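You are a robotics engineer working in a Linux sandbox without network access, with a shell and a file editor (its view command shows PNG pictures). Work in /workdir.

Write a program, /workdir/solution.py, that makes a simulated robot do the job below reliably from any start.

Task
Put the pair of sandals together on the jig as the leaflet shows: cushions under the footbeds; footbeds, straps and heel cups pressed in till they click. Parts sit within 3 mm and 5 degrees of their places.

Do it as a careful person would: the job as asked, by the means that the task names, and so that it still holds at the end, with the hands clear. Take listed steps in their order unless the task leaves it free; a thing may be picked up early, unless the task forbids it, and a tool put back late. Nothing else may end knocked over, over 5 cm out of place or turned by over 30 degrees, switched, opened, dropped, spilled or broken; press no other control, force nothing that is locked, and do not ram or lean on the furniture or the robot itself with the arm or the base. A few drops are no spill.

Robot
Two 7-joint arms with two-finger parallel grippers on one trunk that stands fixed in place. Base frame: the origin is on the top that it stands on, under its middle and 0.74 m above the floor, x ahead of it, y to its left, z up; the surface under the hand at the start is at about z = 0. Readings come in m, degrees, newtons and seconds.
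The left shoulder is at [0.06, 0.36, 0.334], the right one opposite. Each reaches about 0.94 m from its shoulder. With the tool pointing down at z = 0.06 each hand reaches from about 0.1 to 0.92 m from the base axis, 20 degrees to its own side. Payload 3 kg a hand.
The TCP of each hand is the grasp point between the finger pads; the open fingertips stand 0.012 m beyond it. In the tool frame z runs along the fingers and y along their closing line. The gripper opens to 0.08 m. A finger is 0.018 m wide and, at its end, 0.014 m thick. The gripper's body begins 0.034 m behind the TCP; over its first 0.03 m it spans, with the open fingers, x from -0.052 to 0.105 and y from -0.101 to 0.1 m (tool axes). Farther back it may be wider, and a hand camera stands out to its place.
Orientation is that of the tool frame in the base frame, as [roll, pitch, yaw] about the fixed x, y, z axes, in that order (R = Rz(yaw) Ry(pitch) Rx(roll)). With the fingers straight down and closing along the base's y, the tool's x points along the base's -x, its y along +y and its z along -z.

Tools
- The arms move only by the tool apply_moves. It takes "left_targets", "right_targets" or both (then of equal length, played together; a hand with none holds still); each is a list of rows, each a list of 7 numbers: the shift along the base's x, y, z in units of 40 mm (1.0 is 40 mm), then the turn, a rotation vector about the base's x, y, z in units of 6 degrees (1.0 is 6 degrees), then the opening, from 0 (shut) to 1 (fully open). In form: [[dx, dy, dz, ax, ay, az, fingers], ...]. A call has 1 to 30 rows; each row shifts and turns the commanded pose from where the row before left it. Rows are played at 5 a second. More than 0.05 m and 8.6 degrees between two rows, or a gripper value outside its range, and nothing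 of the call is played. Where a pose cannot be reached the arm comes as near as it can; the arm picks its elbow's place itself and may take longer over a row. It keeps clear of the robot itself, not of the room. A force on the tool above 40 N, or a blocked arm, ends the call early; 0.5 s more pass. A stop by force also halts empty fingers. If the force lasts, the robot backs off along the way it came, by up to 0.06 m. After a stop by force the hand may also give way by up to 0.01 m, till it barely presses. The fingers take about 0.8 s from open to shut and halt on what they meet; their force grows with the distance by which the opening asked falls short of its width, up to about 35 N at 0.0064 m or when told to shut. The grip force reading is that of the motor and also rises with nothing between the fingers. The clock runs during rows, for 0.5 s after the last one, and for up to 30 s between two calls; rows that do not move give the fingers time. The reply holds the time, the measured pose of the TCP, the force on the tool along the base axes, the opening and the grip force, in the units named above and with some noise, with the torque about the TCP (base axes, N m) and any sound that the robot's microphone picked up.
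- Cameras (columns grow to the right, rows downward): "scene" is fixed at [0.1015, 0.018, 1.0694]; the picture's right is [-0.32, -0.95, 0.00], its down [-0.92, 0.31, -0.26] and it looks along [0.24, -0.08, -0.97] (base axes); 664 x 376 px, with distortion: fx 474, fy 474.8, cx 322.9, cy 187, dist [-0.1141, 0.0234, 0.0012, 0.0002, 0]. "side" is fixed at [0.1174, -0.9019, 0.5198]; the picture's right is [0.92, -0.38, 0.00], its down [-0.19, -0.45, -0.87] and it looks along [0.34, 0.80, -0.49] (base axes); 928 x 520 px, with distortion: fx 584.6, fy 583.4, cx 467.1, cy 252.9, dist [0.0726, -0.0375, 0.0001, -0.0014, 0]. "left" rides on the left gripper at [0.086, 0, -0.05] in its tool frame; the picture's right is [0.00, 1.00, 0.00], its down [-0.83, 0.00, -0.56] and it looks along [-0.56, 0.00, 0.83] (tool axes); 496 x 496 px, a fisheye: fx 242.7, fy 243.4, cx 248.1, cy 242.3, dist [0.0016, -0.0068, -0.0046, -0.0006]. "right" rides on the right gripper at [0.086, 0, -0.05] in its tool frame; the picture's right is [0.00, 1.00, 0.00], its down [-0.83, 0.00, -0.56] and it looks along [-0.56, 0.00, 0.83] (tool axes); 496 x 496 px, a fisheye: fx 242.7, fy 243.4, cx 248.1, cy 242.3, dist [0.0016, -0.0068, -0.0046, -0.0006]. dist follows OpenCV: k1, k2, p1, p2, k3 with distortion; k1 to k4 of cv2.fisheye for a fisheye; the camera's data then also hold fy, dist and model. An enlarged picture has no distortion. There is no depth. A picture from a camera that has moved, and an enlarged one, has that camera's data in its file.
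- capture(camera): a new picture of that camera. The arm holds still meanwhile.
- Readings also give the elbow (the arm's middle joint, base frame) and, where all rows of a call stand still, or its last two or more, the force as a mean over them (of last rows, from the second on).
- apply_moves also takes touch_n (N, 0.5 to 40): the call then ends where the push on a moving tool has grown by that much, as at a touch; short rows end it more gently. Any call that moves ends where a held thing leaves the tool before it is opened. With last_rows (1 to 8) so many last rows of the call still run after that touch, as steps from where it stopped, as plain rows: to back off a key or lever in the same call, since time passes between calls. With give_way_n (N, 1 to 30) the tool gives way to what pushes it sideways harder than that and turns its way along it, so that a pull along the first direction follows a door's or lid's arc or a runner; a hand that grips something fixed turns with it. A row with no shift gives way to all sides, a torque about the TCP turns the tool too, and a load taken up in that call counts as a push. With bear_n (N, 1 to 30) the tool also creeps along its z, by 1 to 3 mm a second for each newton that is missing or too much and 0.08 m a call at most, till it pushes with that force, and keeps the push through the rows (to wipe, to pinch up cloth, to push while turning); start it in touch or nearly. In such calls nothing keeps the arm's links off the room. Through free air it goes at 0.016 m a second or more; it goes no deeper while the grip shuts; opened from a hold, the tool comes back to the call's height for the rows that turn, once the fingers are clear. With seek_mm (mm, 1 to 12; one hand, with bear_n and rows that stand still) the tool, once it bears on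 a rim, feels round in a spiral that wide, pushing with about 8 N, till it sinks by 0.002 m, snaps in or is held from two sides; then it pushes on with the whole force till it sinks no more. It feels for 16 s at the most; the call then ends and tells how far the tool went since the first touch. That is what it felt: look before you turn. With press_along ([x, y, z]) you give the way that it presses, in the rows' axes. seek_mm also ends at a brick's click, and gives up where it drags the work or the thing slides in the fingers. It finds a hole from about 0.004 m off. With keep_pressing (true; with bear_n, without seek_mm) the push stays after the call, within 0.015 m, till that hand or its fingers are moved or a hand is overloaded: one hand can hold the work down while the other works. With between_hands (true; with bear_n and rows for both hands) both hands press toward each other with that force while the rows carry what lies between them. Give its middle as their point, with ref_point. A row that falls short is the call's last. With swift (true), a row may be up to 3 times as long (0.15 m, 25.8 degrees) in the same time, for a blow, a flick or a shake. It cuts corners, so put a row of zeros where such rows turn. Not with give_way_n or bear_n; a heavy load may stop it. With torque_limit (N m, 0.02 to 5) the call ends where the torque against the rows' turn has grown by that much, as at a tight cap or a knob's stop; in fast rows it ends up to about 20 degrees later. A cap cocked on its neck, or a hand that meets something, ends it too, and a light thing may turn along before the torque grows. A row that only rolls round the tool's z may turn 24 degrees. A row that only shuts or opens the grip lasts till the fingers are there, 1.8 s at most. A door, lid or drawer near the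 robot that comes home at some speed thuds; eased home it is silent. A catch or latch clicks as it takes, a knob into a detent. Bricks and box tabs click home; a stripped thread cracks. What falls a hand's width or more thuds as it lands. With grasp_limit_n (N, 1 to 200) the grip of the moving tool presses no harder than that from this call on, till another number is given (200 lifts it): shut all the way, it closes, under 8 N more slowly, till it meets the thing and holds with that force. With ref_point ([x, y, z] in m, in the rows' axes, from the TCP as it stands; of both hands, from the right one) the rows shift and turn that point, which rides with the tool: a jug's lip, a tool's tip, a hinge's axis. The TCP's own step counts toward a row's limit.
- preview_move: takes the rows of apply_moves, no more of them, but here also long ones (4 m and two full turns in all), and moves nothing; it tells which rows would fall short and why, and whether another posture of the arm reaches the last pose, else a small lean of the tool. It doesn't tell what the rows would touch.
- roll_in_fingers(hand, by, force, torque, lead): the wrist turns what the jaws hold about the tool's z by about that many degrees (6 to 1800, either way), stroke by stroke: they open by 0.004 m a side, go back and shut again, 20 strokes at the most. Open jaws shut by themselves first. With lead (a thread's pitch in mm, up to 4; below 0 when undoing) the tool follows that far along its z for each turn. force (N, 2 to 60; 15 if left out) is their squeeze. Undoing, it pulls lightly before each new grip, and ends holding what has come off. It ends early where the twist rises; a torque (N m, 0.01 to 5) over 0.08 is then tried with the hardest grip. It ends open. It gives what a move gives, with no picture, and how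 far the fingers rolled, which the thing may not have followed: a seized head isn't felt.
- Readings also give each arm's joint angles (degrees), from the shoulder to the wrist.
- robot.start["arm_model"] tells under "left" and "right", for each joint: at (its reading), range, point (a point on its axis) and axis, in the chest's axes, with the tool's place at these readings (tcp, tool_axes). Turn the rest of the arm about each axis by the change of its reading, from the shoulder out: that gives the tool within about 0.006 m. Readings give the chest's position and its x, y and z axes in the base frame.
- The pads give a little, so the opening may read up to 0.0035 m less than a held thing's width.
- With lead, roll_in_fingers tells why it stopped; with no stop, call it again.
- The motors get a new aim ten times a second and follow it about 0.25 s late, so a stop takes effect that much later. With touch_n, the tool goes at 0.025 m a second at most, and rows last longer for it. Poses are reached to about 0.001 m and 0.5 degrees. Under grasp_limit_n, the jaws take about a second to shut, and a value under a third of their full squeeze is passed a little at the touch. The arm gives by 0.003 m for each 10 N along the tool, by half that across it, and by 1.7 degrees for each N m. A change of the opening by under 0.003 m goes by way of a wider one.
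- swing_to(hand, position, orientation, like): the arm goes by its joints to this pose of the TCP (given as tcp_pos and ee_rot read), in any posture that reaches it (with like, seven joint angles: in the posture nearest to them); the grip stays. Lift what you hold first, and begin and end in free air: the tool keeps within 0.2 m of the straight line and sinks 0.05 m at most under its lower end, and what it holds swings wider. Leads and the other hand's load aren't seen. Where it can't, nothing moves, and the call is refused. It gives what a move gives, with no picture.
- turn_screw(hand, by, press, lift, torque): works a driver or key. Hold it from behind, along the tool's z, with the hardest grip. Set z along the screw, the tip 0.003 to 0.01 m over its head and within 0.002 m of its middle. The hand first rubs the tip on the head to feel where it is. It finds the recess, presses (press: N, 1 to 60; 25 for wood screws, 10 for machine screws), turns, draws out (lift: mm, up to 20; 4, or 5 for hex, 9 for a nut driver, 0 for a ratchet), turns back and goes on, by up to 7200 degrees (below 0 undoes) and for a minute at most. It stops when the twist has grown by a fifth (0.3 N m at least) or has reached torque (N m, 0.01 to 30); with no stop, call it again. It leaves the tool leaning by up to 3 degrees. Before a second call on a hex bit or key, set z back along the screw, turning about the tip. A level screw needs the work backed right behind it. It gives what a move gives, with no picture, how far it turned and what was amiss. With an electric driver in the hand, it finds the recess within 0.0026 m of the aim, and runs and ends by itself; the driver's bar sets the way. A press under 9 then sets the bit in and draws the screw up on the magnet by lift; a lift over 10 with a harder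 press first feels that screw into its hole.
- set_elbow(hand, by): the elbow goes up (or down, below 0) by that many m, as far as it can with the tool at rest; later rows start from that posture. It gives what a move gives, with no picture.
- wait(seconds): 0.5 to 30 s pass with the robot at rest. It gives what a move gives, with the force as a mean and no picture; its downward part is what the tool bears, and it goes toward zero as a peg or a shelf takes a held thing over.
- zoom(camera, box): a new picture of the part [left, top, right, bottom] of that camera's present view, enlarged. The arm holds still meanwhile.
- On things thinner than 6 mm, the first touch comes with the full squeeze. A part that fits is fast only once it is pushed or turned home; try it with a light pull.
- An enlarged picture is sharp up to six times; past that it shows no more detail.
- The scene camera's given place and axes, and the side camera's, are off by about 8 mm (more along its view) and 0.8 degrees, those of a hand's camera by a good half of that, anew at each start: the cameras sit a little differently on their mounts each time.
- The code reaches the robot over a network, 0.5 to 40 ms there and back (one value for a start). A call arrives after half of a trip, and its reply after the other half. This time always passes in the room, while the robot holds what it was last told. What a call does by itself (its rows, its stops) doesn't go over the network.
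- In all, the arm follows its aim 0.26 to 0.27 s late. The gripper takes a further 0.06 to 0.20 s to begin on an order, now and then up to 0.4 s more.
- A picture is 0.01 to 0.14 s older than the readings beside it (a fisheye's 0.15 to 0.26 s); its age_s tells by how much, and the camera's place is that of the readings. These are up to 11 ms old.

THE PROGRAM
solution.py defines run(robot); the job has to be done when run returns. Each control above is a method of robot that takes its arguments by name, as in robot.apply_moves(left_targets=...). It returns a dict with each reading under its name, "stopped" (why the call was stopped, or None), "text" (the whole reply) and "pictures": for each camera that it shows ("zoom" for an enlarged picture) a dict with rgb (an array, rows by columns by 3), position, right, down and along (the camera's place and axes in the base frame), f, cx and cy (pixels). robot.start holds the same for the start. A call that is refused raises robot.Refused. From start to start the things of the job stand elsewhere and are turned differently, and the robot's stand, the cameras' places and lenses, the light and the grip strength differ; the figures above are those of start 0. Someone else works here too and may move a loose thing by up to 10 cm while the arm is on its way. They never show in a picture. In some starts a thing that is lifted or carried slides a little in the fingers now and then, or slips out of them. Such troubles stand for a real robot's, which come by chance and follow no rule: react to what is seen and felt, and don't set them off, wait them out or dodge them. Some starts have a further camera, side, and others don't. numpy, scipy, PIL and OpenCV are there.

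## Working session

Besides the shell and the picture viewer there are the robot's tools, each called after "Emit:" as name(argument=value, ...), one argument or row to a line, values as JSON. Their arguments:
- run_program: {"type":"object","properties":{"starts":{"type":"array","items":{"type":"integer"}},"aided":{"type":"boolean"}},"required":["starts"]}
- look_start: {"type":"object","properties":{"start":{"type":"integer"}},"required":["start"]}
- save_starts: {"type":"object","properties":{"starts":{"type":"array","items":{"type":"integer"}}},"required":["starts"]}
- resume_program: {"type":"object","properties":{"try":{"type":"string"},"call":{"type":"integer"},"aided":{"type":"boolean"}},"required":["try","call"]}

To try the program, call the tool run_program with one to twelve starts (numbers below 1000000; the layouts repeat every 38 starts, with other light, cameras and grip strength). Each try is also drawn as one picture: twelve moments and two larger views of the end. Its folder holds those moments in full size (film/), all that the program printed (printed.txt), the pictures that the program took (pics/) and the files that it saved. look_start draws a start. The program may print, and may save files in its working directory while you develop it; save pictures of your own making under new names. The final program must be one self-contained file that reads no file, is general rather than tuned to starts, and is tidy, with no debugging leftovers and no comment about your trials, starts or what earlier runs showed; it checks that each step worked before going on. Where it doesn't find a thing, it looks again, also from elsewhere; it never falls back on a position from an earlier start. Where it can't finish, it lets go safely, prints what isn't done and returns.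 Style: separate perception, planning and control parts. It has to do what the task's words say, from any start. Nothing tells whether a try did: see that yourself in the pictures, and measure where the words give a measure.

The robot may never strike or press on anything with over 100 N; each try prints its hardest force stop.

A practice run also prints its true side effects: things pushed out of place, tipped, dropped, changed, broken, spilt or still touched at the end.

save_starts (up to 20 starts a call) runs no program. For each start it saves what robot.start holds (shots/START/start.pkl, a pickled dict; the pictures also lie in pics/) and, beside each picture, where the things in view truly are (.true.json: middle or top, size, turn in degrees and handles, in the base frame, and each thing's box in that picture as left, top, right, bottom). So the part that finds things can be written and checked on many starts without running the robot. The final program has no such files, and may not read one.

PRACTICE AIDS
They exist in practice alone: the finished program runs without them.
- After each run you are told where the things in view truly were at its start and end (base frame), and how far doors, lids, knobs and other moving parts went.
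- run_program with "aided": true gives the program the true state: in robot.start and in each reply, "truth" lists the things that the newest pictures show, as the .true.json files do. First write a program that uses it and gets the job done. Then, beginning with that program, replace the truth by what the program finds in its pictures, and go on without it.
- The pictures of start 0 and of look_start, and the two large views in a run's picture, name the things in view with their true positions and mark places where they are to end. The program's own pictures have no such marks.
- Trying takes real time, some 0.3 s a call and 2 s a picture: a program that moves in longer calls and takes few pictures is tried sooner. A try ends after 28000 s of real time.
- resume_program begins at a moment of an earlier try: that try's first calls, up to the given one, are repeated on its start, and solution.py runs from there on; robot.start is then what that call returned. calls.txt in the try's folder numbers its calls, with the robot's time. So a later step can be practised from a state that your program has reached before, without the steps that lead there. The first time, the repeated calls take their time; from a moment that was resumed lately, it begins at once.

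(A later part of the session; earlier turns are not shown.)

```bash
cd /workdir/dev/src; cat 00_base.py 10_parts.py 20_view.py
```

```text
"""Puts a pair of sandals together on their jig, in the order of the leaflet.

The file has these parts: geometry, the models of the parts, perception (pictures to poses and obstacles),
planning (grasps, postures and ways), control (the robot's calls) and the job that ties them together.
Lengths are in metres, angles in radians and poses are 4 x 4 matrices in the base frame, unless said otherwise.
"""
from collections import namedtuple
from contextlib import contextmanager, suppress
from dataclasses import dataclass
from functools import cached_property, partial
from itertools import islice, product

import cv2
import numpy as np
from scipy.interpolate import CubicSpline
from scipy.ndimage import label
from scipy.sparse.csgraph import dijkstra
from scipy.spatial import cKDTree
from scipy.spatial.transform import Rotation

MM = 0.001
DEG = np.pi / 180
HANDS = ("left", "right")
X, Y, Z = np.eye(3)

# ======================================================================================================================
# Geometry
# ======================================================================================================================


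def turn(axis, angle):
    """Rotation matrices about the x (0), y (1) or z (2) axis, one for each angle."""
    angle = np.asarray(angle, float)
    i, j = (axis + 1) % 3, (axis + 2) % 3
    matrix = np.zeros(angle.shape + (3, 3))
    matrix[..., axis, axis] = 1
    matrix[..., i, i] = matrix[..., j, j] = np.cos(angle)
    matrix[..., j, i] = np.sin(angle)
    matrix[..., i, j] = -np.sin(angle)
    return matrix


def frame(position=(0, 0, 0), rotation=np.eye(3)):
    pose = np.eye(4)
    pose[:3, :3], pose[:3, 3] = rotation, position
    return pose


def inverse(pose):
    return frame(-pose[:3, :3].T @ pose[:3, 3], pose[:3, :3].T)


def carry(pose, points):
    """Points given in the frame of a pose, as seen from outside it."""
    return np.asarray(points) @ pose[:3, :3].T + pose[:3, 3]


def raised(pose, height):
    return frame((0, 0, height)) @ pose


def nudge(step):
    """The small motion that is given as a shift followed by a rotation vector."""
    return frame(step[:3], Rotation.from_rotvec(step[3:]).as_matrix())


def difference(start, end):
    """The shift and the rotation vector, in base axes, that take one pose to another."""
    return end[:3, 3] - start[:3, 3], Rotation.from_matrix(end[:3, :3] @ start[:3, :3].T).as_rotvec()


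def length(vectors):
    return np.linalg.norm(vectors, axis=-1)


def unit(vectors):
    return vectors / np.maximum(length(vectors), 1e-12)[..., None]


def dot(a, b):
    return np.einsum("...i,...i->...", a, b)


def lean(pose):
    """The angle between a pose's z axis and straight up."""
    return np.arccos(np.clip(pose[2, 2], -1, 1))


def lattice(*axes):
    return np.stack(np.meshgrid(*axes, indexing="ij"), -1).reshape(-1, len(axes))


def thinned(points, spacing):
    return points[np.unique(np.floor(points / spacing), axis=0, return_index=True)[1]]


def spread_out(points, spacing, count):
    """The first few points that keep a spacing from those before them."""
    chosen = []
    while len(points) and len(chosen) < count:
        chosen.append(points[0])
        points = points[length(points - points[0]) > spacing]
    return chosen


def crossing(starts, ends, low, high):
    """At which shares of their lengths lines enter and leave a box."""
    a, b = (np.array([low, high])[:, None] - starts) / (ends - starts + 1e-12)
    return np.minimum(a, b).max(-1).clip(0, 1), np.maximum(a, b).min(-1).clip(0, 1)


def box_skin(low, high, spacing):
    points = lattice(*[np.linspace(a, b, int((b - a) / spacing) + 2) for a, b in zip(low, high)])
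    return points[(np.isclose(points, low) | np.isclose(points, high)).any(1)]


# ======================================================================================================================
# Model of the hand, in the tool frame
# ======================================================================================================================

DOWN = np.diag([-1.0, 1.0, -1.0])
WIDEST = 80 * MM
CAMERA_MOUNT = frame((0.0863, 0, -0.0508), turn(2, 90 * DEG) @ turn(0, -34.2 * DEG))
PALM_BOXES = MM * np.array([
    [(-21, -101, -50), (21, 101, -34)],
    [(-31, -103, -108), (31, 103, -50)],
    [(-53, -19, -82), (-30, 19, -44)],
    [(74, -20, -84), (110, 20, -48)],
    [(30, -14, -115), (80, 14, -62)],
    [(-90, -45, -160), (45, 45, -108)],
])
FINGER_BOXES = MM * np.array([
    [(-9, 0, -5), (9, 15, 12.5)],
    [(-10, 1, -14), (10, 21, -5)],
    [(-11, 2, -34), (11, 27, -14)],
])
PALM_SKIN = np.concatenate([box_skin(low, high, 8 * MM) for low, high in PALM_BOXES])
FINGER_SKIN = np.concatenate([box_skin(low, high, 3.5 * MM) for low, high in FINGER_BOXES])


def finger_skin(opening):
    one = FINGER_SKIN + (0, opening / 2, 0)
    return np.concatenate([one, one * (1, -1, 1)])


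def hand_boxes(opening):
    one = FINGER_BOXES + (0, opening / 2, 0)
    return np.concatenate([PALM_BOXES, one, np.sort(one * (1, -1, 1), axis=1)])


# ======================================================================================================================
# Models of the parts, in mm: x points to the toes and z up from the surface that a part stands on
# ======================================================================================================================

RIGHT_SOLE = [
    (-96.9, 0), (-92.6, -15.9), (-80.4, -27.1), (-64.5, -31.9), (-47.8, -32.2), (-31.1, -31.1), (-14.4, -31.7),
    (2.1, -34.5), (18.5, -37.7), (35.1, -39.8), (51.8, -39.1), (67.6, -34.1), (80.9, -24), (91, -10.7), (96.8, 4.8),
    (94.3, 21.1), (83.3, 33.4), (67.6, 38.9), (50.9, 40.1), (34.2, 39.4), (17.6, 37.7), (1.2, 34.3), (-14.8, 29.7),
    (-23, 28.6), (-31.3, 29.5), (-47.7, 32.5), (-64.4, 32.1), (-80.2, 27), (-92.5, 15.9)]
RIGHT_FOOTBED = [
    (-86.6, 0), (-83.6, -10.7), (-75.1, -18), (-64.4, -21.2), (-53.2, -22.5), (-41.9, -22.3), (-30.7, -21.6),
    (-19.4, -21.8), (-8.2, -22.9), (3, -23.6), (8.7, -23.8), (14, -25.6), (19, -28), (24.5, -29.1), (35.7, -30.3),
    (47, -30.1), (58, -27.7), (67.8, -22.3), (76, -14.5), (82.5, -5.4), (86.6, 5.1), (85.6, 16.2), (78.8, 24.9),
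    (68.4, 29.2), (57.3, 30.8), (46, 30.8), (34.8, 30.3), (23.6, 29.3), (18.1, 27.9), (13.2, 25.2), (7.8, 23.8),
    (2.1, 23.7), (-8.8, 21.5), (-19.9, 19.4), (-31.1, 20.1), (-42.2, 22.3), (-53.4, 23), (-64.6, 21.5), (-75.2, 17.9),
    (-83.7, 10.7)]
STUDS = (-20, 73)
POCKETS = ((-58, 14.7), (40, 18.7))
SIDE_SLOTS = ((42, 34, 17.4), (0, 26.5, 17.4), (-40, 25.5, 17.4), (-69, 24.5, 11.4))
RIGHT_PINS = ((-91, -25.5), (-91, 25.5), (75.1, -35.3), (89.7, 34.6))
JIG_TOP, SOLE_TOP, TAB_DEPTH = 21, 20, 11.5
SOLE_AHEAD, SOLE_ASIDE = 8, 56
SIDES = {"left": -1, "right": 1}
TINTED, PLAIN, DRAWN = range(3)
ROUND = 12


def smooth_outline(points, side):
    """A closed curve through the points of a right part's outline, mirrored for a left one."""
    points = np.array(points + points[:1])
    run = np.r_[0, np.cumsum(length(np.diff(points, axis=0)))]
    curve = CubicSpline(run, points, bc_type="periodic")(np.linspace(0, run[-1], 170, endpoint=False))
    return (curve * (1, side))[::side]


def arc(x, y, half_width, half_height, angles):
    return np.c_[x + half_width * np.cos(angles), y + half_height * np.sin(angles)]


def circle(x, y, radius):
    return arc(x, y, radius, radius, np.linspace(0, 2 * np.pi, int(14 + 2.5 * radius), endpoint=False))


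def rectangle(x, y, width, height):
    return (x, y) + np.array([(-1, -1), (1, -1), (1, 1), (-1, 1)]) * (width / 2, height / 2)


class Shape:
    """A body made of prisms: samples of its edges, points on its skin and the space that it fills.

    An edge sample holds a point, the edge's direction, the normals of the two faces that meet there and a style:
    TINTED where the body has its own colour, PLAIN where it has not, DRAWN for a dark line on a face.
    """
    PIXELS_PER_MM = 4

    def __init__(self, spacing=2.5):
        self.spacing = spacing
        self.edges, self.styles = np.zeros((0, 4, 3)), np.zeros(0, int)
        self.faces, self.prisms, self.pockets = [], [], []

    def _walk(self, outline):
        """Points along an anticlockwise outline, with its direction and outward normal there."""
        corners = np.c_[outline, np.zeros(len(outline))]
        sides = np.roll(corners, -1, 0) - corners
        counts = np.maximum(1, np.round(length(sides) / self.spacing)).astype(int)
        shares = np.concatenate([(np.arange(count) + 0.5) / count for count in counts])[:, None]
        along = unit(sides).repeat(counts, 0)
        return corners.repeat(counts, 0) + shares * sides.repeat(counts, 0), along, np.cross(along, (0, 0, 1))

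    def _add_edges(self, points, along, normal_a, normal_b, style, order=(0, 1, 2)):
        samples = np.stack(np.broadcast_arrays(points * MM, along, normal_a, normal_b), 1)
        self.edges = np.concatenate([self.edges, samples[..., order]])
        self.styles = np.r_[self.styles, [style] * len(samples)]

    def prism(self, outline, low, high, style=TINTED, order=(0, 1, 2), ends=(-1, 1), sides=True):
        """Adds an outline drawn out from low to high, which may depend on the place; order names the body's axes."""
        roof = high if callable(high) else lambda places: np.full(len(places), high)
        points, along, outward = self._walk(outline)
        if -1 in ends:
            self._add_edges(points + low * Z, along, -Z, outward, style, order)
        if 1 in ends:
            rising = unit(along + np.outer(roof(points + along) - roof(points), Z))
            self._add_edges(points + np.outer(roof(points), Z), rising, np.cross(outward, rising), outward, style, order)
        normals = np.cross(unit(np.c_[np.roll(outline, -1, 0) - outline, np.zeros(len(outline))]), Z)
        for index, (x, y, top) in enumerate(np.c_[outline, roof(outline)] if sides else ()):
            column = lattice([x], [y], np.arange(low + self.spacing / 2, top - 0.5, self.spacing))
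            self._add_edges(column, Z, normals[index - 1], normals[index], style, order)
        corner = outline.min(0) - 1
        pixels = np.round((outline - corner) * self.PIXELS_PER_MM).astype(np.int32)
        mask = cv2.fillPoly(np.zeros(pixels.max(0) + 2, np.uint8), [np.flip(pixels, 1).copy()], 1) > 0
        self.prisms.append((mask, corner, low, roof, np.argsort(order)))
        inside = corner + 3 * np.argwhere(mask[::3 * self.PIXELS_PER_MM, ::3 * self.PIXELS_PER_MM])
        for height in (np.full(len(inside), low), roof(inside)):
            self.faces.append(np.c_[inside, height][:, order] * MM)
        return self

    def chamfer(self, outline, height, up, size):
        points, along, outward = self._walk(outline)
        self._add_edges(points + height * Z - size * up, along, outward, unit(outward + up), TINTED)
        self._add_edges(points + height * Z - size * outward, along, up, unit(outward + up), TINTED)

    def hole(self, outline, height):
        points, along, outward = self._walk(outline)
        self._add_edges(points + (0, 0, height), along, (0, 0, 1), -outward, PLAIN)

    def pocket(self, x, radius, floor, height):
        self.hole(circle(x, 0, radius), height)
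        self.pockets.append(MM * np.array([x, radius, floor]))
        for face in self.faces:
            inside = length(face[:, :2] - (x * MM, 0)) < radius * MM
            face[inside, 2] = np.minimum(face[inside, 2], floor * MM)

    def line(self, outline, height):
        points, along, _ = self._walk(outline)
        self._add_edges(points + (0, 0, height), along, (0, 0, 1), (0, 0, 1), DRAWN)

    @cached_property
    def skin(self):
        return np.concatenate([self.edges[:, 0]] + self.faces)

    @cached_property
    def sparse_skin(self):
        return thinned(self.skin, 3 * self.spacing * MM)

    @cached_property
    def core(self):
        """Points just inside the body where it has its own colour."""
        points, _, normal_a, normal_b = self.edges[self.styles == TINTED].transpose(1, 0, 2)
        return thinned(points - 0.7 * self.spacing * MM * unit(normal_a + normal_b), 2 * self.spacing * MM)

    @cached_property
    def bounds(self):
        return np.array([self.skin.min(0), self.skin.max(0)])

    @cached_property
    def middle(self):
        return self.bounds.mean(0)

    @cached_property
    def centroid(self):
        points = lattice(*[np.arange(low + MM / 2, high, 1.5 * MM) for low, high in self.bounds.T])
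        return points[self.contains(points)].mean(0)

    @cached_property
    def radius(self):
        return length(self.skin - self.middle).max()

    def contains(self, points):
        near = ((points > self.bounds[0]) & (points < self.bounds[1])).all(-1)
        for x, radius, floor in self.pockets:
            near &= (length(points[..., :2] - (x, 0)) > radius) | (points[..., 2] < floor)
        inside = np.zeros(near.sum(), bool)
        for mask, corner, low, roof, order in self.prisms:
            local = points[near][:, order] / MM
            i, j = np.clip(np.round((local[:, :2] - corner) * self.PIXELS_PER_MM), 0, np.subtract(mask.shape, 1)).T
            between = (local[:, 2] > low) & (local[:, 2] < roof(local))
            inside |= mask[i.astype(int), j.astype(int)] & between
        near[near] = inside
        return near


def jig_shape():
    shape = Shape(4).prism(rectangle(0, 0, 236, 220), 0, JIG_TOP - 1)
    for side in SIDES.values():
        origin = np.array([SOLE_AHEAD, -side * SOLE_ASIDE])
        shape.line(origin + smooth_outline(RIGHT_SOLE, side), JIG_TOP - 0.4)
        for x, y in origin + np.multiply(RIGHT_PINS, (1, side)):
            shape.prism(circle(x, y, 2.7)[::2], JIG_TOP, JIG_TOP + 10.3, PLAIN, ends=(1,), sides=False)
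    return shape


def sole_shape(side):
    shape = Shape(3).prism(smooth_outline(RIGHT_SOLE, side), 0, SOLE_TOP)
    for x in STUDS:
        shape.prism(circle(x, 0, 2.8)[::2], SOLE_TOP, SOLE_TOP + 8, PLAIN, ends=(1,), sides=False)
    for x, radius in POCKETS:
        shape.pocket(x, radius, SOLE_TOP - 9, SOLE_TOP)
    for (x, y, size), sign in product(SIDE_SLOTS, (1, -1)):
        shape.hole(rectangle(x, sign * y, size, 4.4), SOLE_TOP)
    shape.hole(rectangle(-90.5, 0, 4.4, 15.4), SOLE_TOP)
    return shape


def footbed_shape(side):
    shape = Shape(3).prism(smooth_outline(RIGHT_FOOTBED, side), 0, 8)
    for x in STUDS:
        shape.hole(circle(x, 0, 4.8), 8)
    return shape


def strap_shape(span, height):
    half, angles = span / 2, np.linspace(0, np.pi, 33)
    outer, inner = arc(0, 24, half, height - 24, angles), arc(0, 24, half - 3, height - 27, angles[::-1])
    band = np.vstack([outer, (-half, 13), (3 - half, 13), inner, (half - 3, 13), (half, 13)])
    shape = Shape().prism(band, -8, 8, order=(2, 0, 1))
    for sign in (1, -1):
        shape.prism(rectangle(sign * (half - 1.5), 6.5, 3, 13), -8, 8, PLAIN, order=(2, 0, 1))
    return shape


def cup_rim(places):
    x, y = places[:, 0] + 6, places[:, 1]
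    return 38.9 - 0.59 * x / np.where(x < 0, np.hypot(x / 21.5, y / 24.5), 1)


def cup_shape():
    angles = np.linspace(np.pi / 2, 3 * np.pi / 2, 29)
    outer, inner = arc(-6, 0, 23, 26, angles), arc(-6, 0, 20, 23, angles[::-1])
    shape = Shape().prism(np.vstack([(0, 26), outer, (0, -26), (0, -23), inner, (0, 23)]), 12.2, cup_rim)
    for tab in (rectangle(-6, 24.2, 10, 3), rectangle(-6, -24.2, 10, 3), rectangle(-27.5, 0, 3, 14)):
        shape.prism(tab, 0, 13, PLAIN, ends=(-1,))
    return shape


# A hold: the point between the pads, the line along which they close, the part's width there, how far above that point
# the tool should be, and how awkward the hold is. From a cost of FLIMSY on it is good for carrying only.
Hold = namedtuple("Hold", "point axis width rise cost")
FLIMSY = 6
# A colour: log(red / green), log(blue / green) and the log of the brightness beside the table's, each with its spread.
Colour = namedtuple("Colour", "mean spread")
TABLE = Colour((0.08, -0.23, 0), (0.045, 0.08, 0.6))
NAVY = Colour((-0.11, 0.24, -1.05), (0.09, 0.14, 0.6))


@dataclass(eq=False)
class Kind:
    """A kind of part, with its lengths in mm."""
    name: str
    shape: Shape
    colour: Colour
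    holds: list = ()
    seat: tuple = ()        # its place on the jig or the sole
    lead: float = 0         # how far it sinks into that place
    turns: int = 1          # in how many turns about z it looks the same, or ROUND
    undersides: list = ()   # the directions that may point down when it has tipped over
    drop: float = 0         # how far above its place the fingers have to let go
    clicks: bool = False    # whether it latches there


def sole_kind(name, side):
    holds = [Hold((-22, -1.2 * side, 12), Y, 61, 4, 0), Hold((-56, 0, 12), Y, 65, 4, 1.5),
             Hold((40, 28, 17), Y, 23.5, 8, 4), Hold((40, -28, 17), Y, 23.5, 8, 4)]
    colour = Colour((0.04, -0.1, 0.2), (0.045, 0.055, 0.35))
    return Kind(name + " sole", sole_shape(side), colour, holds, (SOLE_AHEAD, -side * SOLE_ASIDE, JIG_TOP), 11)


def footbed_kind(name, side):
    holds = [Hold((-21, -1.1 * side, 5), Y, 42, 9, 0), Hold((42, 0, 5), Y, 61, 9, 2), Hold((-50, 0, 5), Y, 45.5, 9, 2.5)]
    colour = Colour((-0.09, 0.14, -0.65), (0.07, 0.09, 0.5))
    return Kind(name + " footbed", footbed_shape(side), colour, holds, (0, 0, SOLE_TOP), 8, clicks=True)


def cushion_kind(name, x, diameter, colour):
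    outline = circle(0, 0, diameter / 2)
    shape = Shape(1.5).prism(outline, 0, 9, ends=(), sides=False)
    shape.chamfer(outline, 0, -Z, 1)
    shape.chamfer(outline, 9, Z, 1)
    holds = [Hold((0, 0, 6.5), Y, diameter, 9.5, 0), Hold((0, 0, 4.5), Y, diameter, 4, FLIMSY)]
    return Kind(name, shape, colour, holds, (x, 0, SOLE_TOP - 9), 9, ROUND, drop=7)


def strap_kind(name, x, span, height, colour):
    half, bow = span / 2, height - 24
    high = np.arctan(0.4 * bow / half)
    holds = [Hold((0, 0, 18 + height / 8), Y, span, 4.5, 0), Hold((0, 0, 21 + height / 7), Y, span, 4, 2),
             Hold((0, 0, height - 3), X, 16, 4, 4), Hold((0, 0, 24 + bow * np.sin(high)), Y, span * np.cos(high), 11, 4.5)]
    for across, up in arc(0, 0, 1, 1, np.linspace(0, np.pi, 7)):
        point = (0, (half - 1.5) * across, 24 + (bow - 1.5) * up)
        holds += [Hold(point, X, 16, 2, FLIMSY), Hold(point, unit(across / half * Y + up / bow * Z), 4, 4, FLIMSY + 1)]
    seat = (x, 0, SOLE_TOP - TAB_DEPTH)
    return Kind(name, strap_shape(span, height), colour, holds, seat, TAB_DEPTH, 2, [X, -X], clicks=True)


def cup_kind():
    holds = [Hold((-6, 0, 29), Y, 52, 8, 0), Hold((-27, 0, 42), X, 4.5, 3, 3), Hold((-6, 0, 21), Y, 52, 5, FLIMSY)]
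    for ahead, across in arc(0, 0, 1, 1, np.linspace(90, 270, 7) * DEG):
        place, axis = np.array([[21.5 * ahead - 6, 24.5 * across]]), ahead * X + across * Y
        holds += [Hold((*place[0], z), axis, 4, 4, FLIMSY + 1) for z in (20, cup_rim(place)[0] - 8)]
    return Kind("heel cup", cup_shape(), NAVY, holds, (-63, 0, SOLE_TOP - TAB_DEPTH), TAB_DEPTH, 1, [X, -X], clicks=True)


JIG = Kind("jig", jig_shape(), Colour((0.22, -0.39, -0.1), (0.05, 0.09, 0.5)))
SOLES = {side: sole_kind(name, side) for name, side in SIDES.items()}
FOOTBEDS = {side: footbed_kind(name, side) for name, side in SIDES.items()}
CUSHIONS = [cushion_kind("heel cushion", -58, 28, Colour((0.83, -0.3, -0.6), (0.24, 0.13, 0.6))),
            cushion_kind("ball cushion", 40, 36, Colour((0.45, -0.88, -0.35), (0.12, 0.24, 0.6)))]
STRAPS = [strap_kind("toe strap", 42, 71, 44, NAVY),
          strap_kind("instep strap", 0, 56, 55.5, Colour((-0.6, -0.03, -0.6), (0.28, 0.09, 0.6))),
          strap_kind("ankle strap", -40, 54, 64.5, Colour((-0.01, -0.03, -0.33), (0.045, 0.07, 0.35)))]
CUP = cup_kind()
KINDS = [*SOLES.values(), *FOOTBEDS.values(), *CUSHIONS, *STRAPS, CUP]
# The leaflet's steps: each is a kind of part and the side of the sandal that gets it.
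STEPS = ([(SOLES[side], side) for side in SIDES.values()]
         + [(kind, side) for side in SIDES.values() for kind in CUSHIONS]
         + [(FOOTBEDS[side], side) for side in SIDES.values()]
         + list(product(STRAPS + [CUP], SIDES.values())))


def resting(kind, rotation):
    """The pose in which a part, turned so, touches the table with its middle over the origin."""
    middle, foot = rotation @ kind.shape.middle, (kind.shape.skin @ rotation[2]).min()
    return frame((-middle[0], -middle[1], -foot), rotation)


def rests(kind):
    """The usual poses of a kind of part on the table, the upright one first."""
    return [resting(kind, turn(1, np.arctan2(down[0], -down[2]))) for down in [-Z, *kind.undersides]]


def attitudes(kind, height):
    """Poses of a kind of part, with its middle at a height, tipped in all ways that look different."""
    rotations = [turn(1, tilt) @ turn(2, bearing)
                 for tilt in np.arange(0, 91 if kind.turns == ROUND else 181, 18) * DEG
                 for bearing in np.linspace(0, 2 * np.pi / kind.turns, int(19.9 * abs(np.sin(tilt)) / kind.turns) + 1, False)]
    return [frame(height * Z - rotation @ kind.shape.middle, rotation) for rotation in rotations]


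def twins(kind, pose):
    """The poses in which a part looks just as in this one."""
    return [pose @ frame(rotation=turn(2, 2 * np.pi * index / kind.turns)) for index in range(kind.turns)]


def deviation(kind, pose, place):
    """How far a part is from a place, and by what angle it is turned from it."""
    shift = length(carry(pose, kind.shape.middle) - carry(place, kind.shape.middle))
    if kind.turns == ROUND:
        return shift, np.arcsin(min(1, length(np.cross(pose[:3, 2], place[:3, 2]))))
    return shift, min(length(difference(twin, place)[1]) for twin in twins(kind, pose))


class Thing:
    """A part or the jig, where it is believed to be. A part that sits in its place has a base: the jig or a sole."""

    def __init__(self, kind, pose, merit=0):
        self.kind, self.pose, self.merit, self.base = kind, pose, merit, None

    @property
    def middle(self):
        return carry(self.pose, self.kind.shape.middle)

    @property
    def skin(self):
        return carry(self.pose, self.kind.shape.skin)

    @property
    def sparse_skin(self):
        return carry(self.pose, self.kind.shape.sparse_skin)


class Scene:
    """What is known of the table."""

    def __init__(self):
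        self.things = []                    # the jig and the parts
        self.lost = []                      # parts that have to be looked for, where they were last
        self.obstacles = np.zeros((0, 3))   # points on all else
        self.bare = np.zeros((0, 3))        # points of the table on which nothing else stands

    def others(self, *things):
        return [thing for thing in self.things if thing not in things]

    def all_of(self, kind):
        return [thing for thing in self.things if thing.kind is kind]

    def loose(self, *kinds):
        return [thing for kind in kinds for thing in self.all_of(kind) if thing.base is None]

    def lacking(self, kind):
        return max(1, sum(wanted is kind for wanted, _ in STEPS)) - len(self.all_of(kind))

    def add(self, thing):
        """Takes a thing in; where there are too many of its kind then, the least convincing one goes."""
        self.things.append(thing)
        if self.lacking(thing.kind) < 0:
            self.things.remove(min(self.loose(thing.kind), key=lambda other: other.merit))

    def lose(self, part):
        self.things = self.others(part)
        self.lost.append(part)

    def base_for(self, kind, side):
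        return self.all_of(JIG if kind is SOLES[side] else SOLES[side])[0]

    def move(self, thing, pose):
        """Gives a thing a new pose; what sits on it goes along."""
        for rider in self.things:
            if rider.base is thing:
                self.move(rider, pose @ inverse(thing.pose) @ rider.pose)
        thing.pose = pose

    def skins(self, *left_out):
        return np.concatenate([np.zeros((0, 3))] + [thing.skin for thing in self.others(*left_out)])

    def points(self, *left_out):
        return np.concatenate([self.obstacles, self.skins(*left_out)])


def seat_on(base, kind):
    return base.pose @ frame(np.multiply(kind.seat, MM))


def is_at(part, seat):
    """Whether a part is as near to a seat as it can only be when it sits in it."""
    shift, angle = deviation(part.kind, part.pose, seat)
    return max(shift, angle * part.kind.shape.radius) < 3.5 * MM
# ======================================================================================================================
# Perception
# ======================================================================================================================


class Eye:
    """What has been learnt about a hand's camera: the error of its mount, in the tool frame, and its colour cast."""

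    def __init__(self):
        self.correction = np.eye(4)
        self.cast = np.zeros(2)


def sample(image, pixels):
    """An image's values at an array of pixel positions."""
    flat = np.ascontiguousarray(pixels, np.float32).reshape(-1, 2)
    rows = np.resize(flat, (len(flat) // 1000 + 1, 1000, 2))
    values = cv2.remap(image, rows, None, cv2.INTER_LINEAR, borderMode=cv2.BORDER_REPLICATE)
    return values.reshape((-1,) + image.shape[2:])[:len(flat)].reshape(pixels.shape[:-1] + image.shape[2:])


def blurred(image, sigma):
    return cv2.GaussianBlur(image, (0, 0), sigma)


class View:
    """A picture from a hand's camera, with the hand's pose and opening."""
    MIXING = np.float32([(1, -1, 0), (0, -1, 1), (0.3, 0.45, 0.25)])

    def __init__(self, picture, eye, tool, opening):
        axes = Rotation.from_matrix(np.transpose([picture["right"], picture["down"], picture["along"]])).as_matrix()
        self.mount = inverse(tool) @ frame(picture["position"], axes)
        self.eye, self.tool, self.opening = eye, tool, opening
        self.focal = np.array([picture["f"], picture.get("fy", picture["f"])])
        self.centre = np.array([picture["cx"], picture["cy"]])
        self.distortion = picture.get("dist")
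        self.rgb = np.asarray(picture["rgb"])
        self.size = np.array(self.rgb.shape[1::-1])

    @property
    def pose(self):
        return self.tool @ self.eye.correction @ self.mount

    @cached_property
    def colours(self):
        """For each pixel log(red / green), log(blue / green) and the log of its brightness."""
        return np.log(self.rgb + np.float32(10)) @ self.MIXING.T

    @cached_property
    def background(self):
        brightness = self.colours[::8, ::8, 2]
        return np.percentile(brightness[brightness >= min(np.log(20), brightness.max())], 60)

    def likeness(self, colour, pixels=None):
        """From 0 to 1, how much all or some pixels look like a colour, allowing for channels that are burnt out."""
        rgb = self.rgb if pixels is None else sample(self.rgb, pixels)
        mean = np.float32(colour.mean) + np.float32([*self.eye.cast, self.background])
        logs, tint = np.log(rgb + np.float32(10)), np.float32([mean[0], 0, mean[1]])
        burnt = (rgb > 248).any(-1)
        levels = logs[burnt] - tint
        logs[burnt] += (rgb[burnt] > 248) * np.minimum(levels.max(-1, keepdims=True) - levels, 0.3)
        misfit = (logs @ self.MIXING.T - mean) / np.float32(colour.spread)
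        return 1 / (1 + (dot(misfit, misfit) / 3) ** 3)

    def project(self, points):
        local = carry(inverse(self.pose), points)
        if self.distortion is None:
            scale = 1 / np.maximum(local[..., 2], 1e-4)
        else:
            radius = length(local[..., :2]) + 1e-9
            angle = np.minimum(np.arctan2(radius, local[..., 2]), 1.5)
            scale = angle * np.polyval([*self.distortion[::-1], 1], angle ** 2) / radius
        return local[..., :2] * scale[..., None] * self.focal + self.centre

    def pixel_size(self, point):
        """The length that one pixel covers at a point."""
        across = unit(np.cross(point - self.pose[:3, 3], self.pose[:3, 1]))
        return MM / length(self.project(point + MM * across) - self.project(point))

    def shows(self, points, margin=MM):
        """Which points are in the picture and not behind the hand."""
        pixels = self.project(points)
        shown = ((pixels > 3) & (pixels < self.size - 4)).all(-1)
        shown &= unit(points - self.pose[:3, 3]) @ self.pose[:3, 2] > np.cos(64 * DEG)
        start, lens = carry(inverse(self.tool), points[shown]), (self.eye.correction @ self.mount)[:3, 3]
        spans = [crossing(start, lens, low - margin, high + margin)
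                 for low, high in hand_boxes(self.opening) if high[0] < lens[0] / 2]
        shown[shown] = np.all([enter >= leave for enter, leave in spans], axis=0)
        return shown

    def cover(self, points, gaps):
        """The pixels that some points cover, with gaps of so many pixels between them filled."""
        mask = np.zeros(self.rgb.shape[:2], np.uint8)
        mask.T[tuple(self.project(points[self.shows(points)]).astype(int).T)] = 1
        return cv2.erode(cv2.dilate(mask, np.ones((gaps + 2,) * 2)), np.ones((gaps,) * 2)) > 0

    def sees(self, points, things):
        """Which points it shows, and not behind one of the things."""
        seen = self.shows(points)
        seen[seen] = in_sight(points[seen], self.pose[:3, 3], things)
        return seen


def in_sight(points, lens, things):
    """Which points none of the things hides from a lens."""
    seen = np.ones(len(points), bool)
    for thing in things:
        shape, inward = thing.kind.shape, inverse(thing.pose)
        start, end = carry(inward, points), carry(inward, lens)
        enter, leave = crossing(start, end, *shape.bounds)
        near = seen & (enter < leave)
        if near.any():
            shares = np.linspace(enter[near], leave[near], 30)[..., None]
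            seen[near] = ~shape.contains(start[near] + shares * (end - start[near])).any(0)
    return seen
```

```bash
cd /workdir/dev/src; cat 22_fit.py 24_search.py 26_stereo.py
```

```text
# A match of a model with pictures: the shares of its edges that were met, of its colour and of it that was in sight.
Match = namedtuple("Match", "pose edges colour sight")
# What was found across a model's edges: their points, how a shift of each moves it across its edge in the picture,
# how it moves when blur swells the outline, and the distances and strengths of the edges in the picture near it.
Trace = namedtuple("Trace", "points pulls swells distances strengths")


def facing_edges(shape, pose, lens, every=1):
    """A shape's edges that may show from a lens: points, directions, outward normals, styles and which are outlines."""
    points, along, normal_a, normal_b = (shape.edges[::every] @ pose[:3, :3].T).transpose(1, 0, 2)
    points, styles = points + pose[:3, 3], shape.styles[::every]
    faces_a, faces_b = dot(normal_a, lens - points) > 0, dot(normal_b, lens - points) > 0
    outline = faces_a != faces_b
    keep = outline | (faces_a & ((dot(normal_a, normal_b) < 0.75) | (styles == DRAWN)))
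    return points[keep], along[keep], unit(normal_a + normal_b)[keep], styles[keep], outline[keep]


def trace_edges(view, thing, others, scale):
    """Searches across each visible edge of a thing, as far as three times a scale, for edges in the picture."""
    lens = view.pose[:3, 3]
    points, along, outward, styles, outline = facing_edges(thing.kind.shape, thing.pose, lens)
    across = np.cross(along, unit(points - lens))
    seen = view.sees(points + 1.3 * MM * outward, [thing, *others]) & (length(across) > 0.2)
    swells = (outline * np.sign(dot(across, outward)))[seen]
    points, along, across, styles = points[seen], along[seen], across[seen], styles[seen]
    step = scale / 3
    distances = step * np.arange(-11, 12)
    image = blurred(view.colours, max(0.6, 0.8 * step / view.pixel_size(thing.middle)))
    lines = points[:, None] + distances[:, None] * unit(across)[:, None]
    profile = np.mean([sample(image, view.project(lines + aside * MM * along[:, None])) for aside in (-1, 0, 1)], axis=0)
    before, here, after = profile[:, :-4], profile[:, 2:-2], profile[:, 4:]
    contrast = np.where((styles == DRAWN)[:, None], (before + after - 2 * here)[..., 2].clip(0),
                        1.5 * length(profile[:, 3:-1] - profile[:, 1:-3]))
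    before, here, after = contrast[:, :-2], contrast[:, 1:-1], contrast[:, 2:]
    peaks = (here > before) & (here >= after)
    distances = distances[3:-3] + step * (after - before) / np.where(peaks, 4 * here - 2 * before - 2 * after, np.inf)
    strengths = peaks * here ** 2 / (here ** 2 + 0.07 ** 2) * here / (here.max(1, keepdims=True) + 1e-6)
    return Trace(points, across, swells, distances, strengths)


def leverage(pivot, trace):
    """How far each edge moves across itself for a shift along or a turn about each axis of a pivot."""
    pulls = unit(trace.pulls) @ pivot[:3, :3]
    return np.c_[pulls, np.cross(carry(inverse(pivot), trace.points), pulls)]


def align(views, thing, others, loose, reach, pivot=None, mount_play=np.zeros(6)):
    """Fits a thing's edges to pictures in which they lie within a reach of where they are expected.

    loose tells how far it may be off along and about the axes of the pivot (by default the base's, at its middle).
    With mount_play the error of the camera's mount is fitted as well.
    """
    pivot = frame(thing.middle) if pivot is None else pivot
    spread, state, eye = np.r_[loose, mount_play, 0.2 * MM], np.zeros(13), views[0].eye
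    spread[5] *= thing.kind.turns != ROUND
    correction, trial = eye.correction, Thing(thing.kind, thing.pose)
    finest = max(0.25 * MM, 1.3 * min(view.pixel_size(thing.middle) for view in views))
    coarsest = max(reach / 2, finest)
    for scale in [*np.geomspace(coarsest, finest, 2 + int(2 * np.log(coarsest / finest))), finest]:
        traces = [trace_edges(view, trial, others, scale) for view in views]
        slopes = spread * np.concatenate([np.c_[leverage(pivot, trace), -leverage(view.tool, trace), trace.swells]
                                          for view, trace in zip(views, traces)]) / scale
        _, pulls, _, distances, strengths = map(np.concatenate, zip(*traces))
        targets, sizes = distances / scale + (slopes @ state)[:, None], length(pulls)
        for width in (1.5, 1.2, 1, 1, 0.8, 0.8):
            nearness = strengths * np.exp(-0.5 * ((targets - (slopes @ state)[:, None]) / width) ** 2)
            total = nearness.sum(1) + 1e-9
            weighted = slopes.T * (sizes * total / (total + 0.15) * 120 / (len(sizes) + 120))
            state = np.linalg.solve(weighted @ slopes + np.eye(13), weighted @ (dot(nearness, targets) / total))
        trial.pose = pivot @ nudge((spread * state)[:6]) @ inverse(pivot) @ thing.pose
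        eye.correction = nudge((spread * state)[6:12]) @ correction
    met = (strengths * np.exp(-0.5 * (distances / max(finest, 0.8 * MM)) ** 2)).max(1, initial=0)
    core = carry(trial.pose, thing.kind.shape.core)
    colours = np.concatenate([view.likeness(thing.kind.colour, view.project(core))[view.sees(core, others)]
                              for view in views])
    return Match(trial.pose, met @ sizes / (sizes.sum() + 1), colours.sum() / (len(colours) + 1),
                 len(colours) / len(core) / len(views))


def play(x=0, y=0, z=0, roll=0, pitch=0, yaw=0):
    """How far a pose may be off, given in mm and degrees."""
    return np.array([x * MM, y * MM, z * MM, roll * DEG, pitch * DEG, yaw * DEG])


def colour_cast(views):
    """The colour cast of a camera, from the commonest colour of the table under it."""
    found = []
    for view in views:
        ground = lattice(np.arange(0.05, 0.65, 0.01), view.pose[1, 3] + np.arange(-0.4, 0.4, 0.01), [0])
        pixels = view.project(ground[view.shows(ground)])
        colours = sample(view.colours, pixels)
        lit = (sample(view.rgb, pixels).max(-1) < 245) & (colours[:, 2] > np.percentile(colours[:, 2], 20))
        found.append(colours[lit, :2] - TABLE.mean[:2])
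    casts = np.concatenate(found)
    tried = casts[::len(casts) // 400 + 1]
    near = length(casts - tried[:, None]) < 0.025
    return casts[near[(near.sum(1) * np.exp(-dot(tried, tried) / 0.2 ** 2)).argmax()]].mean(0)


class Search:
    """Finds poses in which a kind of part agrees roughly with a picture, within an area."""
    STEP, CELL = 4 * MM, 40 * MM
    SHIFTS = lattice(*[np.arange(STEP - CELL, CELL, 2 * STEP) / 2] * 2, [0])

    def __init__(self, view, kind, middle, size=(0, 0)):
        self.view, self.kind = view, kind
        counts = np.maximum(1, np.round(np.divide(size, self.CELL)))
        self.cells = middle * (1, 1, 0) + self.CELL * lattice(*[np.arange(n) - (n - 1) / 2 for n in counts], [0])
        pixel = view.pixel_size(middle)
        sigma = max(1, 2.5 * MM / pixel)
        dx, dy = self.slopes(view.colours, max(0.6, sigma / 3))
        energy = dot(dx, dx) + dot(dy, dy) + 0.08 ** 2
        ridges = blurred(np.dstack([dot(dx, dx) - dot(dy, dy), 2 * dot(dx, dy)]) / energy[..., None], 0.7 * sigma)
        likeness = view.likeness(kind.colour)
        self.features = np.dstack([ridges, *self.slopes(likeness, sigma)])
        self.likeness = cv2.dilate(blurred(likeness, 0.4 * sigma), np.ones((int(8 * MM / pixel) | 1,) * 2, np.uint8))

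    @staticmethod
    def slopes(image, sigma):
        """An image's slopes along its rows and columns, such that a step of one gives one."""
        image, scale = blurred(image, sigma), np.hypot(sigma, 0.7) * np.sqrt(2 * np.pi) / 8
        return [cv2.Sobel(image, -1, *order, scale=scale) for order in ((1, 0), (0, 1))]

    def proposals(self, stances, count=12):
        """The best scores and poses that come from turning and shifting some poses about the table."""
        view, shape = self.view, self.kind.shape
        core, found = shape.core[::len(shape.core) // 25 + 1], []
        for stance in stances:
            period = 2 * np.pi / (self.kind.turns if abs(stance[2, 2]) > 0.999 else 1)
            yaws = np.linspace(0, period, int(period * shape.radius / (8 * MM)) + 1, endpoint=False)
            poses = np.array([frame(rotation=rotation) @ stance for rotation in turn(2, yaws)])
            cores = core @ poses[:, :3, :3].transpose(0, 2, 1) + poses[:, None, :3, 3]
            for cell in self.cells[view.shows(self.cells + cores.mean((0, 1)))]:
                middle = cell + cores.mean((0, 1))
                moves = view.project(middle + self.SHIFTS) - view.project(middle)
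                if sample(self.likeness, view.project(middle) + moves * 2.2).max() < 0.4:
                    continue
                tints = sample(self.likeness, view.project(cell + cores)[:, None] + moves[3::7, None]).mean(-1).max(1)
                chosen = np.argsort(-tints)[:min(24, (tints > max(0.45, 0.8 * tints.max())).sum())]
                for pose in frame(cell) @ poses[chosen]:
                    scores = self.scores(pose, moves)
                    found.append((scores.max(), frame(self.SHIFTS[scores.argmax()]) @ pose))
        return distinct(self.kind, found, count)

    def scores(self, pose, moves):
        """For each move of a model in the picture, how well edges and the border of its colour follow its own."""
        lens, shape = self.view.pose[:3, 3], self.kind.shape
        points, along, outward, styles, outline = facing_edges(shape, pose, lens, 3 if len(shape.edges) > 300 else 2)
        across = np.cross(along, unit(points - lens))
        sizes = length(across)
        across *= np.sign(dot(across, outward) + 1e-9)[:, None]
        pixels, ahead, outside = self.view.project(np.array([points, points + MM * along, points + MM * across]))
        normals = unit(ahead - pixels)[:, ::-1] * (1, -1)
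        x, y = normals.T * np.sign(dot(normals, outside - pixels))
        border = sizes * outline * (styles == TINTED)
        weights = np.c_[np.c_[x * x - y * y, 2 * x * y] * (sizes / sizes.sum())[:, None],
                        np.c_[-x, -y] * (border / border.sum())[:, None]]
        return sample(self.features, pixels + moves[:, None]).reshape(len(moves), -1) @ np.float32(weights.ravel())

    def matches(self, others, loose):
        """The best few proposals for a part that rests on the table, each fitted closely."""
        poses = [pose for _, pose in self.proposals(rests(self.kind), 6)]
        return [align([self.view], Thing(self.kind, pose), others, loose, 5 * MM) for pose in poses]


def distinct(kind, found, count):
    """The best of some pairs of a score and a pose, no two alike."""
    kept = []
    for score, pose in sorted(found, key=lambda entry: -entry[0])[:15 * count]:
        if not any(np.all(np.less(deviation(kind, pose, other), (12 * MM, 20 * DEG))) for _, other in kept):
            kept.append((score, pose))
        if len(kept) == count:
            break
    return kept


def free_matches(views, kind, place, others):
    """Close fits of a part that lies in any way about a place, from pictures that show it from several sides."""
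    searches, found = [Search(view, kind, place, [min(0.08, 2 * kind.shape.radius)] * 2) for view in views], []
    for lead in searches:
        for _, pose in lead.proposals(attitudes(kind, place[2]), 25):
            middle = carry(pose, kind.shape.middle)
            shifts = np.outer(np.arange(-0.045, 0.045, 0.003), unit(middle - lead.view.pose[:3, 3]))
            scores = sum(search.scores(pose, search.view.project(middle + shifts) - search.view.project(middle))
                         for search in searches)
            found.append((scores.max(), frame(shifts[scores.argmax()]) @ pose))

    def fitted(poses):
        return [align(views, Thing(kind, pose), others, play(6, 6, 6, 12, 12, 12), 7 * MM) for pose in poses]

    matches, middle = fitted(pose for _, pose in distinct(kind, found, 12)), frame(kind.shape.middle)
    for best in sorted(matches, key=lambda match: -match.edges)[:1]:
        matches += fitted(best.pose @ middle @ frame(rotation=turn(axis, angle * DEG)) @ inverse(middle)
                          for axis, angle in product(range(3), (-14, 14, 180)))
    return matches


def strays(view, kind, scene, middle):
    """Places about a middle at which a picture shows a kind's colour that no known thing explains, the likeliest first."""
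    likeness = view.likeness(kind.colour)
    for thing in scene.things:
        covered = view.cover(thing.skin, 13)
        likeness[covered] *= 1 - view.likeness(thing.kind.colour)[covered]
    likeness[view.cover(scene.obstacles, 55)] *= 0.2
    cell, steps = 3 * MM, np.arange(-90, 91)
    ground = middle * (1, 1, 0) + cell * lattice(steps, steps, [0])
    places = ground + np.outer(12 * MM - Terrain(scene.skins()).headroom(ground, 6 * MM).clip(-0.05), Z)
    weights = view.shows(places) * np.where(cKDTree(scene.bare).query(ground)[0] < 12 * MM, 1, 0.35)
    seen = (weights * sample(likeness, view.project(places))).reshape(len(steps), -1)
    spread = 0.5 * kind.shape.radius / cell
    lumps = (blurred(seen, spread) - blurred(seen, 2.5 * spread)).ravel() / (1 + length(ground - middle) / 0.3)
    return spread_out(places[np.argsort(-lumps)[:(lumps > 0.01).sum()]], 1.5 * kind.shape.radius, 4)




def relief(views):
    """Points on all that stands up from the table, from pictures taken a few centimetres apart.

    The pictures are laid on level planes, one height after the other; a point lies where they agree best.
    """
    lens, fine = views[0].pose[:3, 3], 8
    xs, ys = np.arange(-0.16, 1.3, 0.016), lens[1] + np.arange(-0.32, 0.32, 0.016)
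    ground = lattice(xs, ys, [0]).reshape(len(xs), len(ys), 3)
    heights = lens[2] - 1 / np.linspace(1 / (lens[2] + 0.02), 1 / (lens[2] - 0.32), 150)

    def refined(grid):
        return cv2.resize(np.float32(grid), None, fx=fine, fy=fine)

    images = [blurred(view.colours[..., 2], 0.6) for view in views]
    images = [image - blurred(image, 2.5) for image in images]
    costs = []
    for height in heights:
        plane = lens + (ground - lens) * (1 - height / lens[2])
        first, *rest = [cv2.remap(image, refined(view.project(plane)), None, cv2.INTER_LINEAR)
                        for view, image in zip(views, images)]
        costs.append(blurred(sum(np.abs(first - other) for other in rest), 2)[::2, ::2] / len(rest))
    costs, ground = np.array(costs) + 0.003, refined(ground)[::2, ::2]
    height, least = np.float32(heights)[costs.argmin(0)], costs.min(0)
    texture = np.abs(sample(images[0], views[0].project(ground)))
    sure = (least < 0.45 * np.median(costs[::5], axis=0)) & (least < 0.7 * costs[heights < 0.008].min(0))
    sure &= (texture > 0.8 * blurred(texture, 1.5)) & (np.abs(height - cv2.medianBlur(height, 5)) < 0.006)
    points = lens + (ground[sure] - lens) * (1 - height[sure, None] / lens[2])
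    points = points[np.all([view.shows(points, 4 * MM) for view in views], axis=0)]
    return points[cKDTree(points).query_ball_point(points, 0.014, return_length=True) > 7]


def standing(points):
    """Drops specks that hang in the air."""
    if not len(points):
        return points
    cells = ((points - points.min(0)) / 0.015).astype(int)
    filled = np.zeros(cells.max(0) + 1, bool)
    filled[tuple(cells.T)] = True
    lumps = label(filled, np.ones((3, 3, 3)))[0][tuple(cells.T)]
    sizes = np.bincount(lumps)
    return points[((sizes > 250) | (np.bincount(lumps, points[:, 2] < 0.07) > sizes / 3))[lumps]]


def back_wall(points):
    """The wall behind the table, in its whole width and height: where the farthest tall things are, or else close by."""
    tall = points[(points[:, 2] > 0.1) & (points[:, 0] > 0.5), 0]
    x = max(0.68, np.percentile(tall, 85)) if len(tall) > 100 else 0.68
    return lattice(x + np.arange(0, 0.1, 0.004), np.arange(-1.15, 1.15, 0.004), [2.0])


def bare_table(view, obstacles):
    """Points at which a picture shows the table itself."""
    ground = lattice(np.arange(0.1, 0.66, 0.005), view.pose[1, 3] + np.arange(-0.2, 0.2, 0.005), [0])
    likeness = view.likeness(TABLE) * ~view.cover(obstacles, 15)
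    return ground[view.shows(ground) & (sample(likeness, view.project(ground)) > 0.4)]
```

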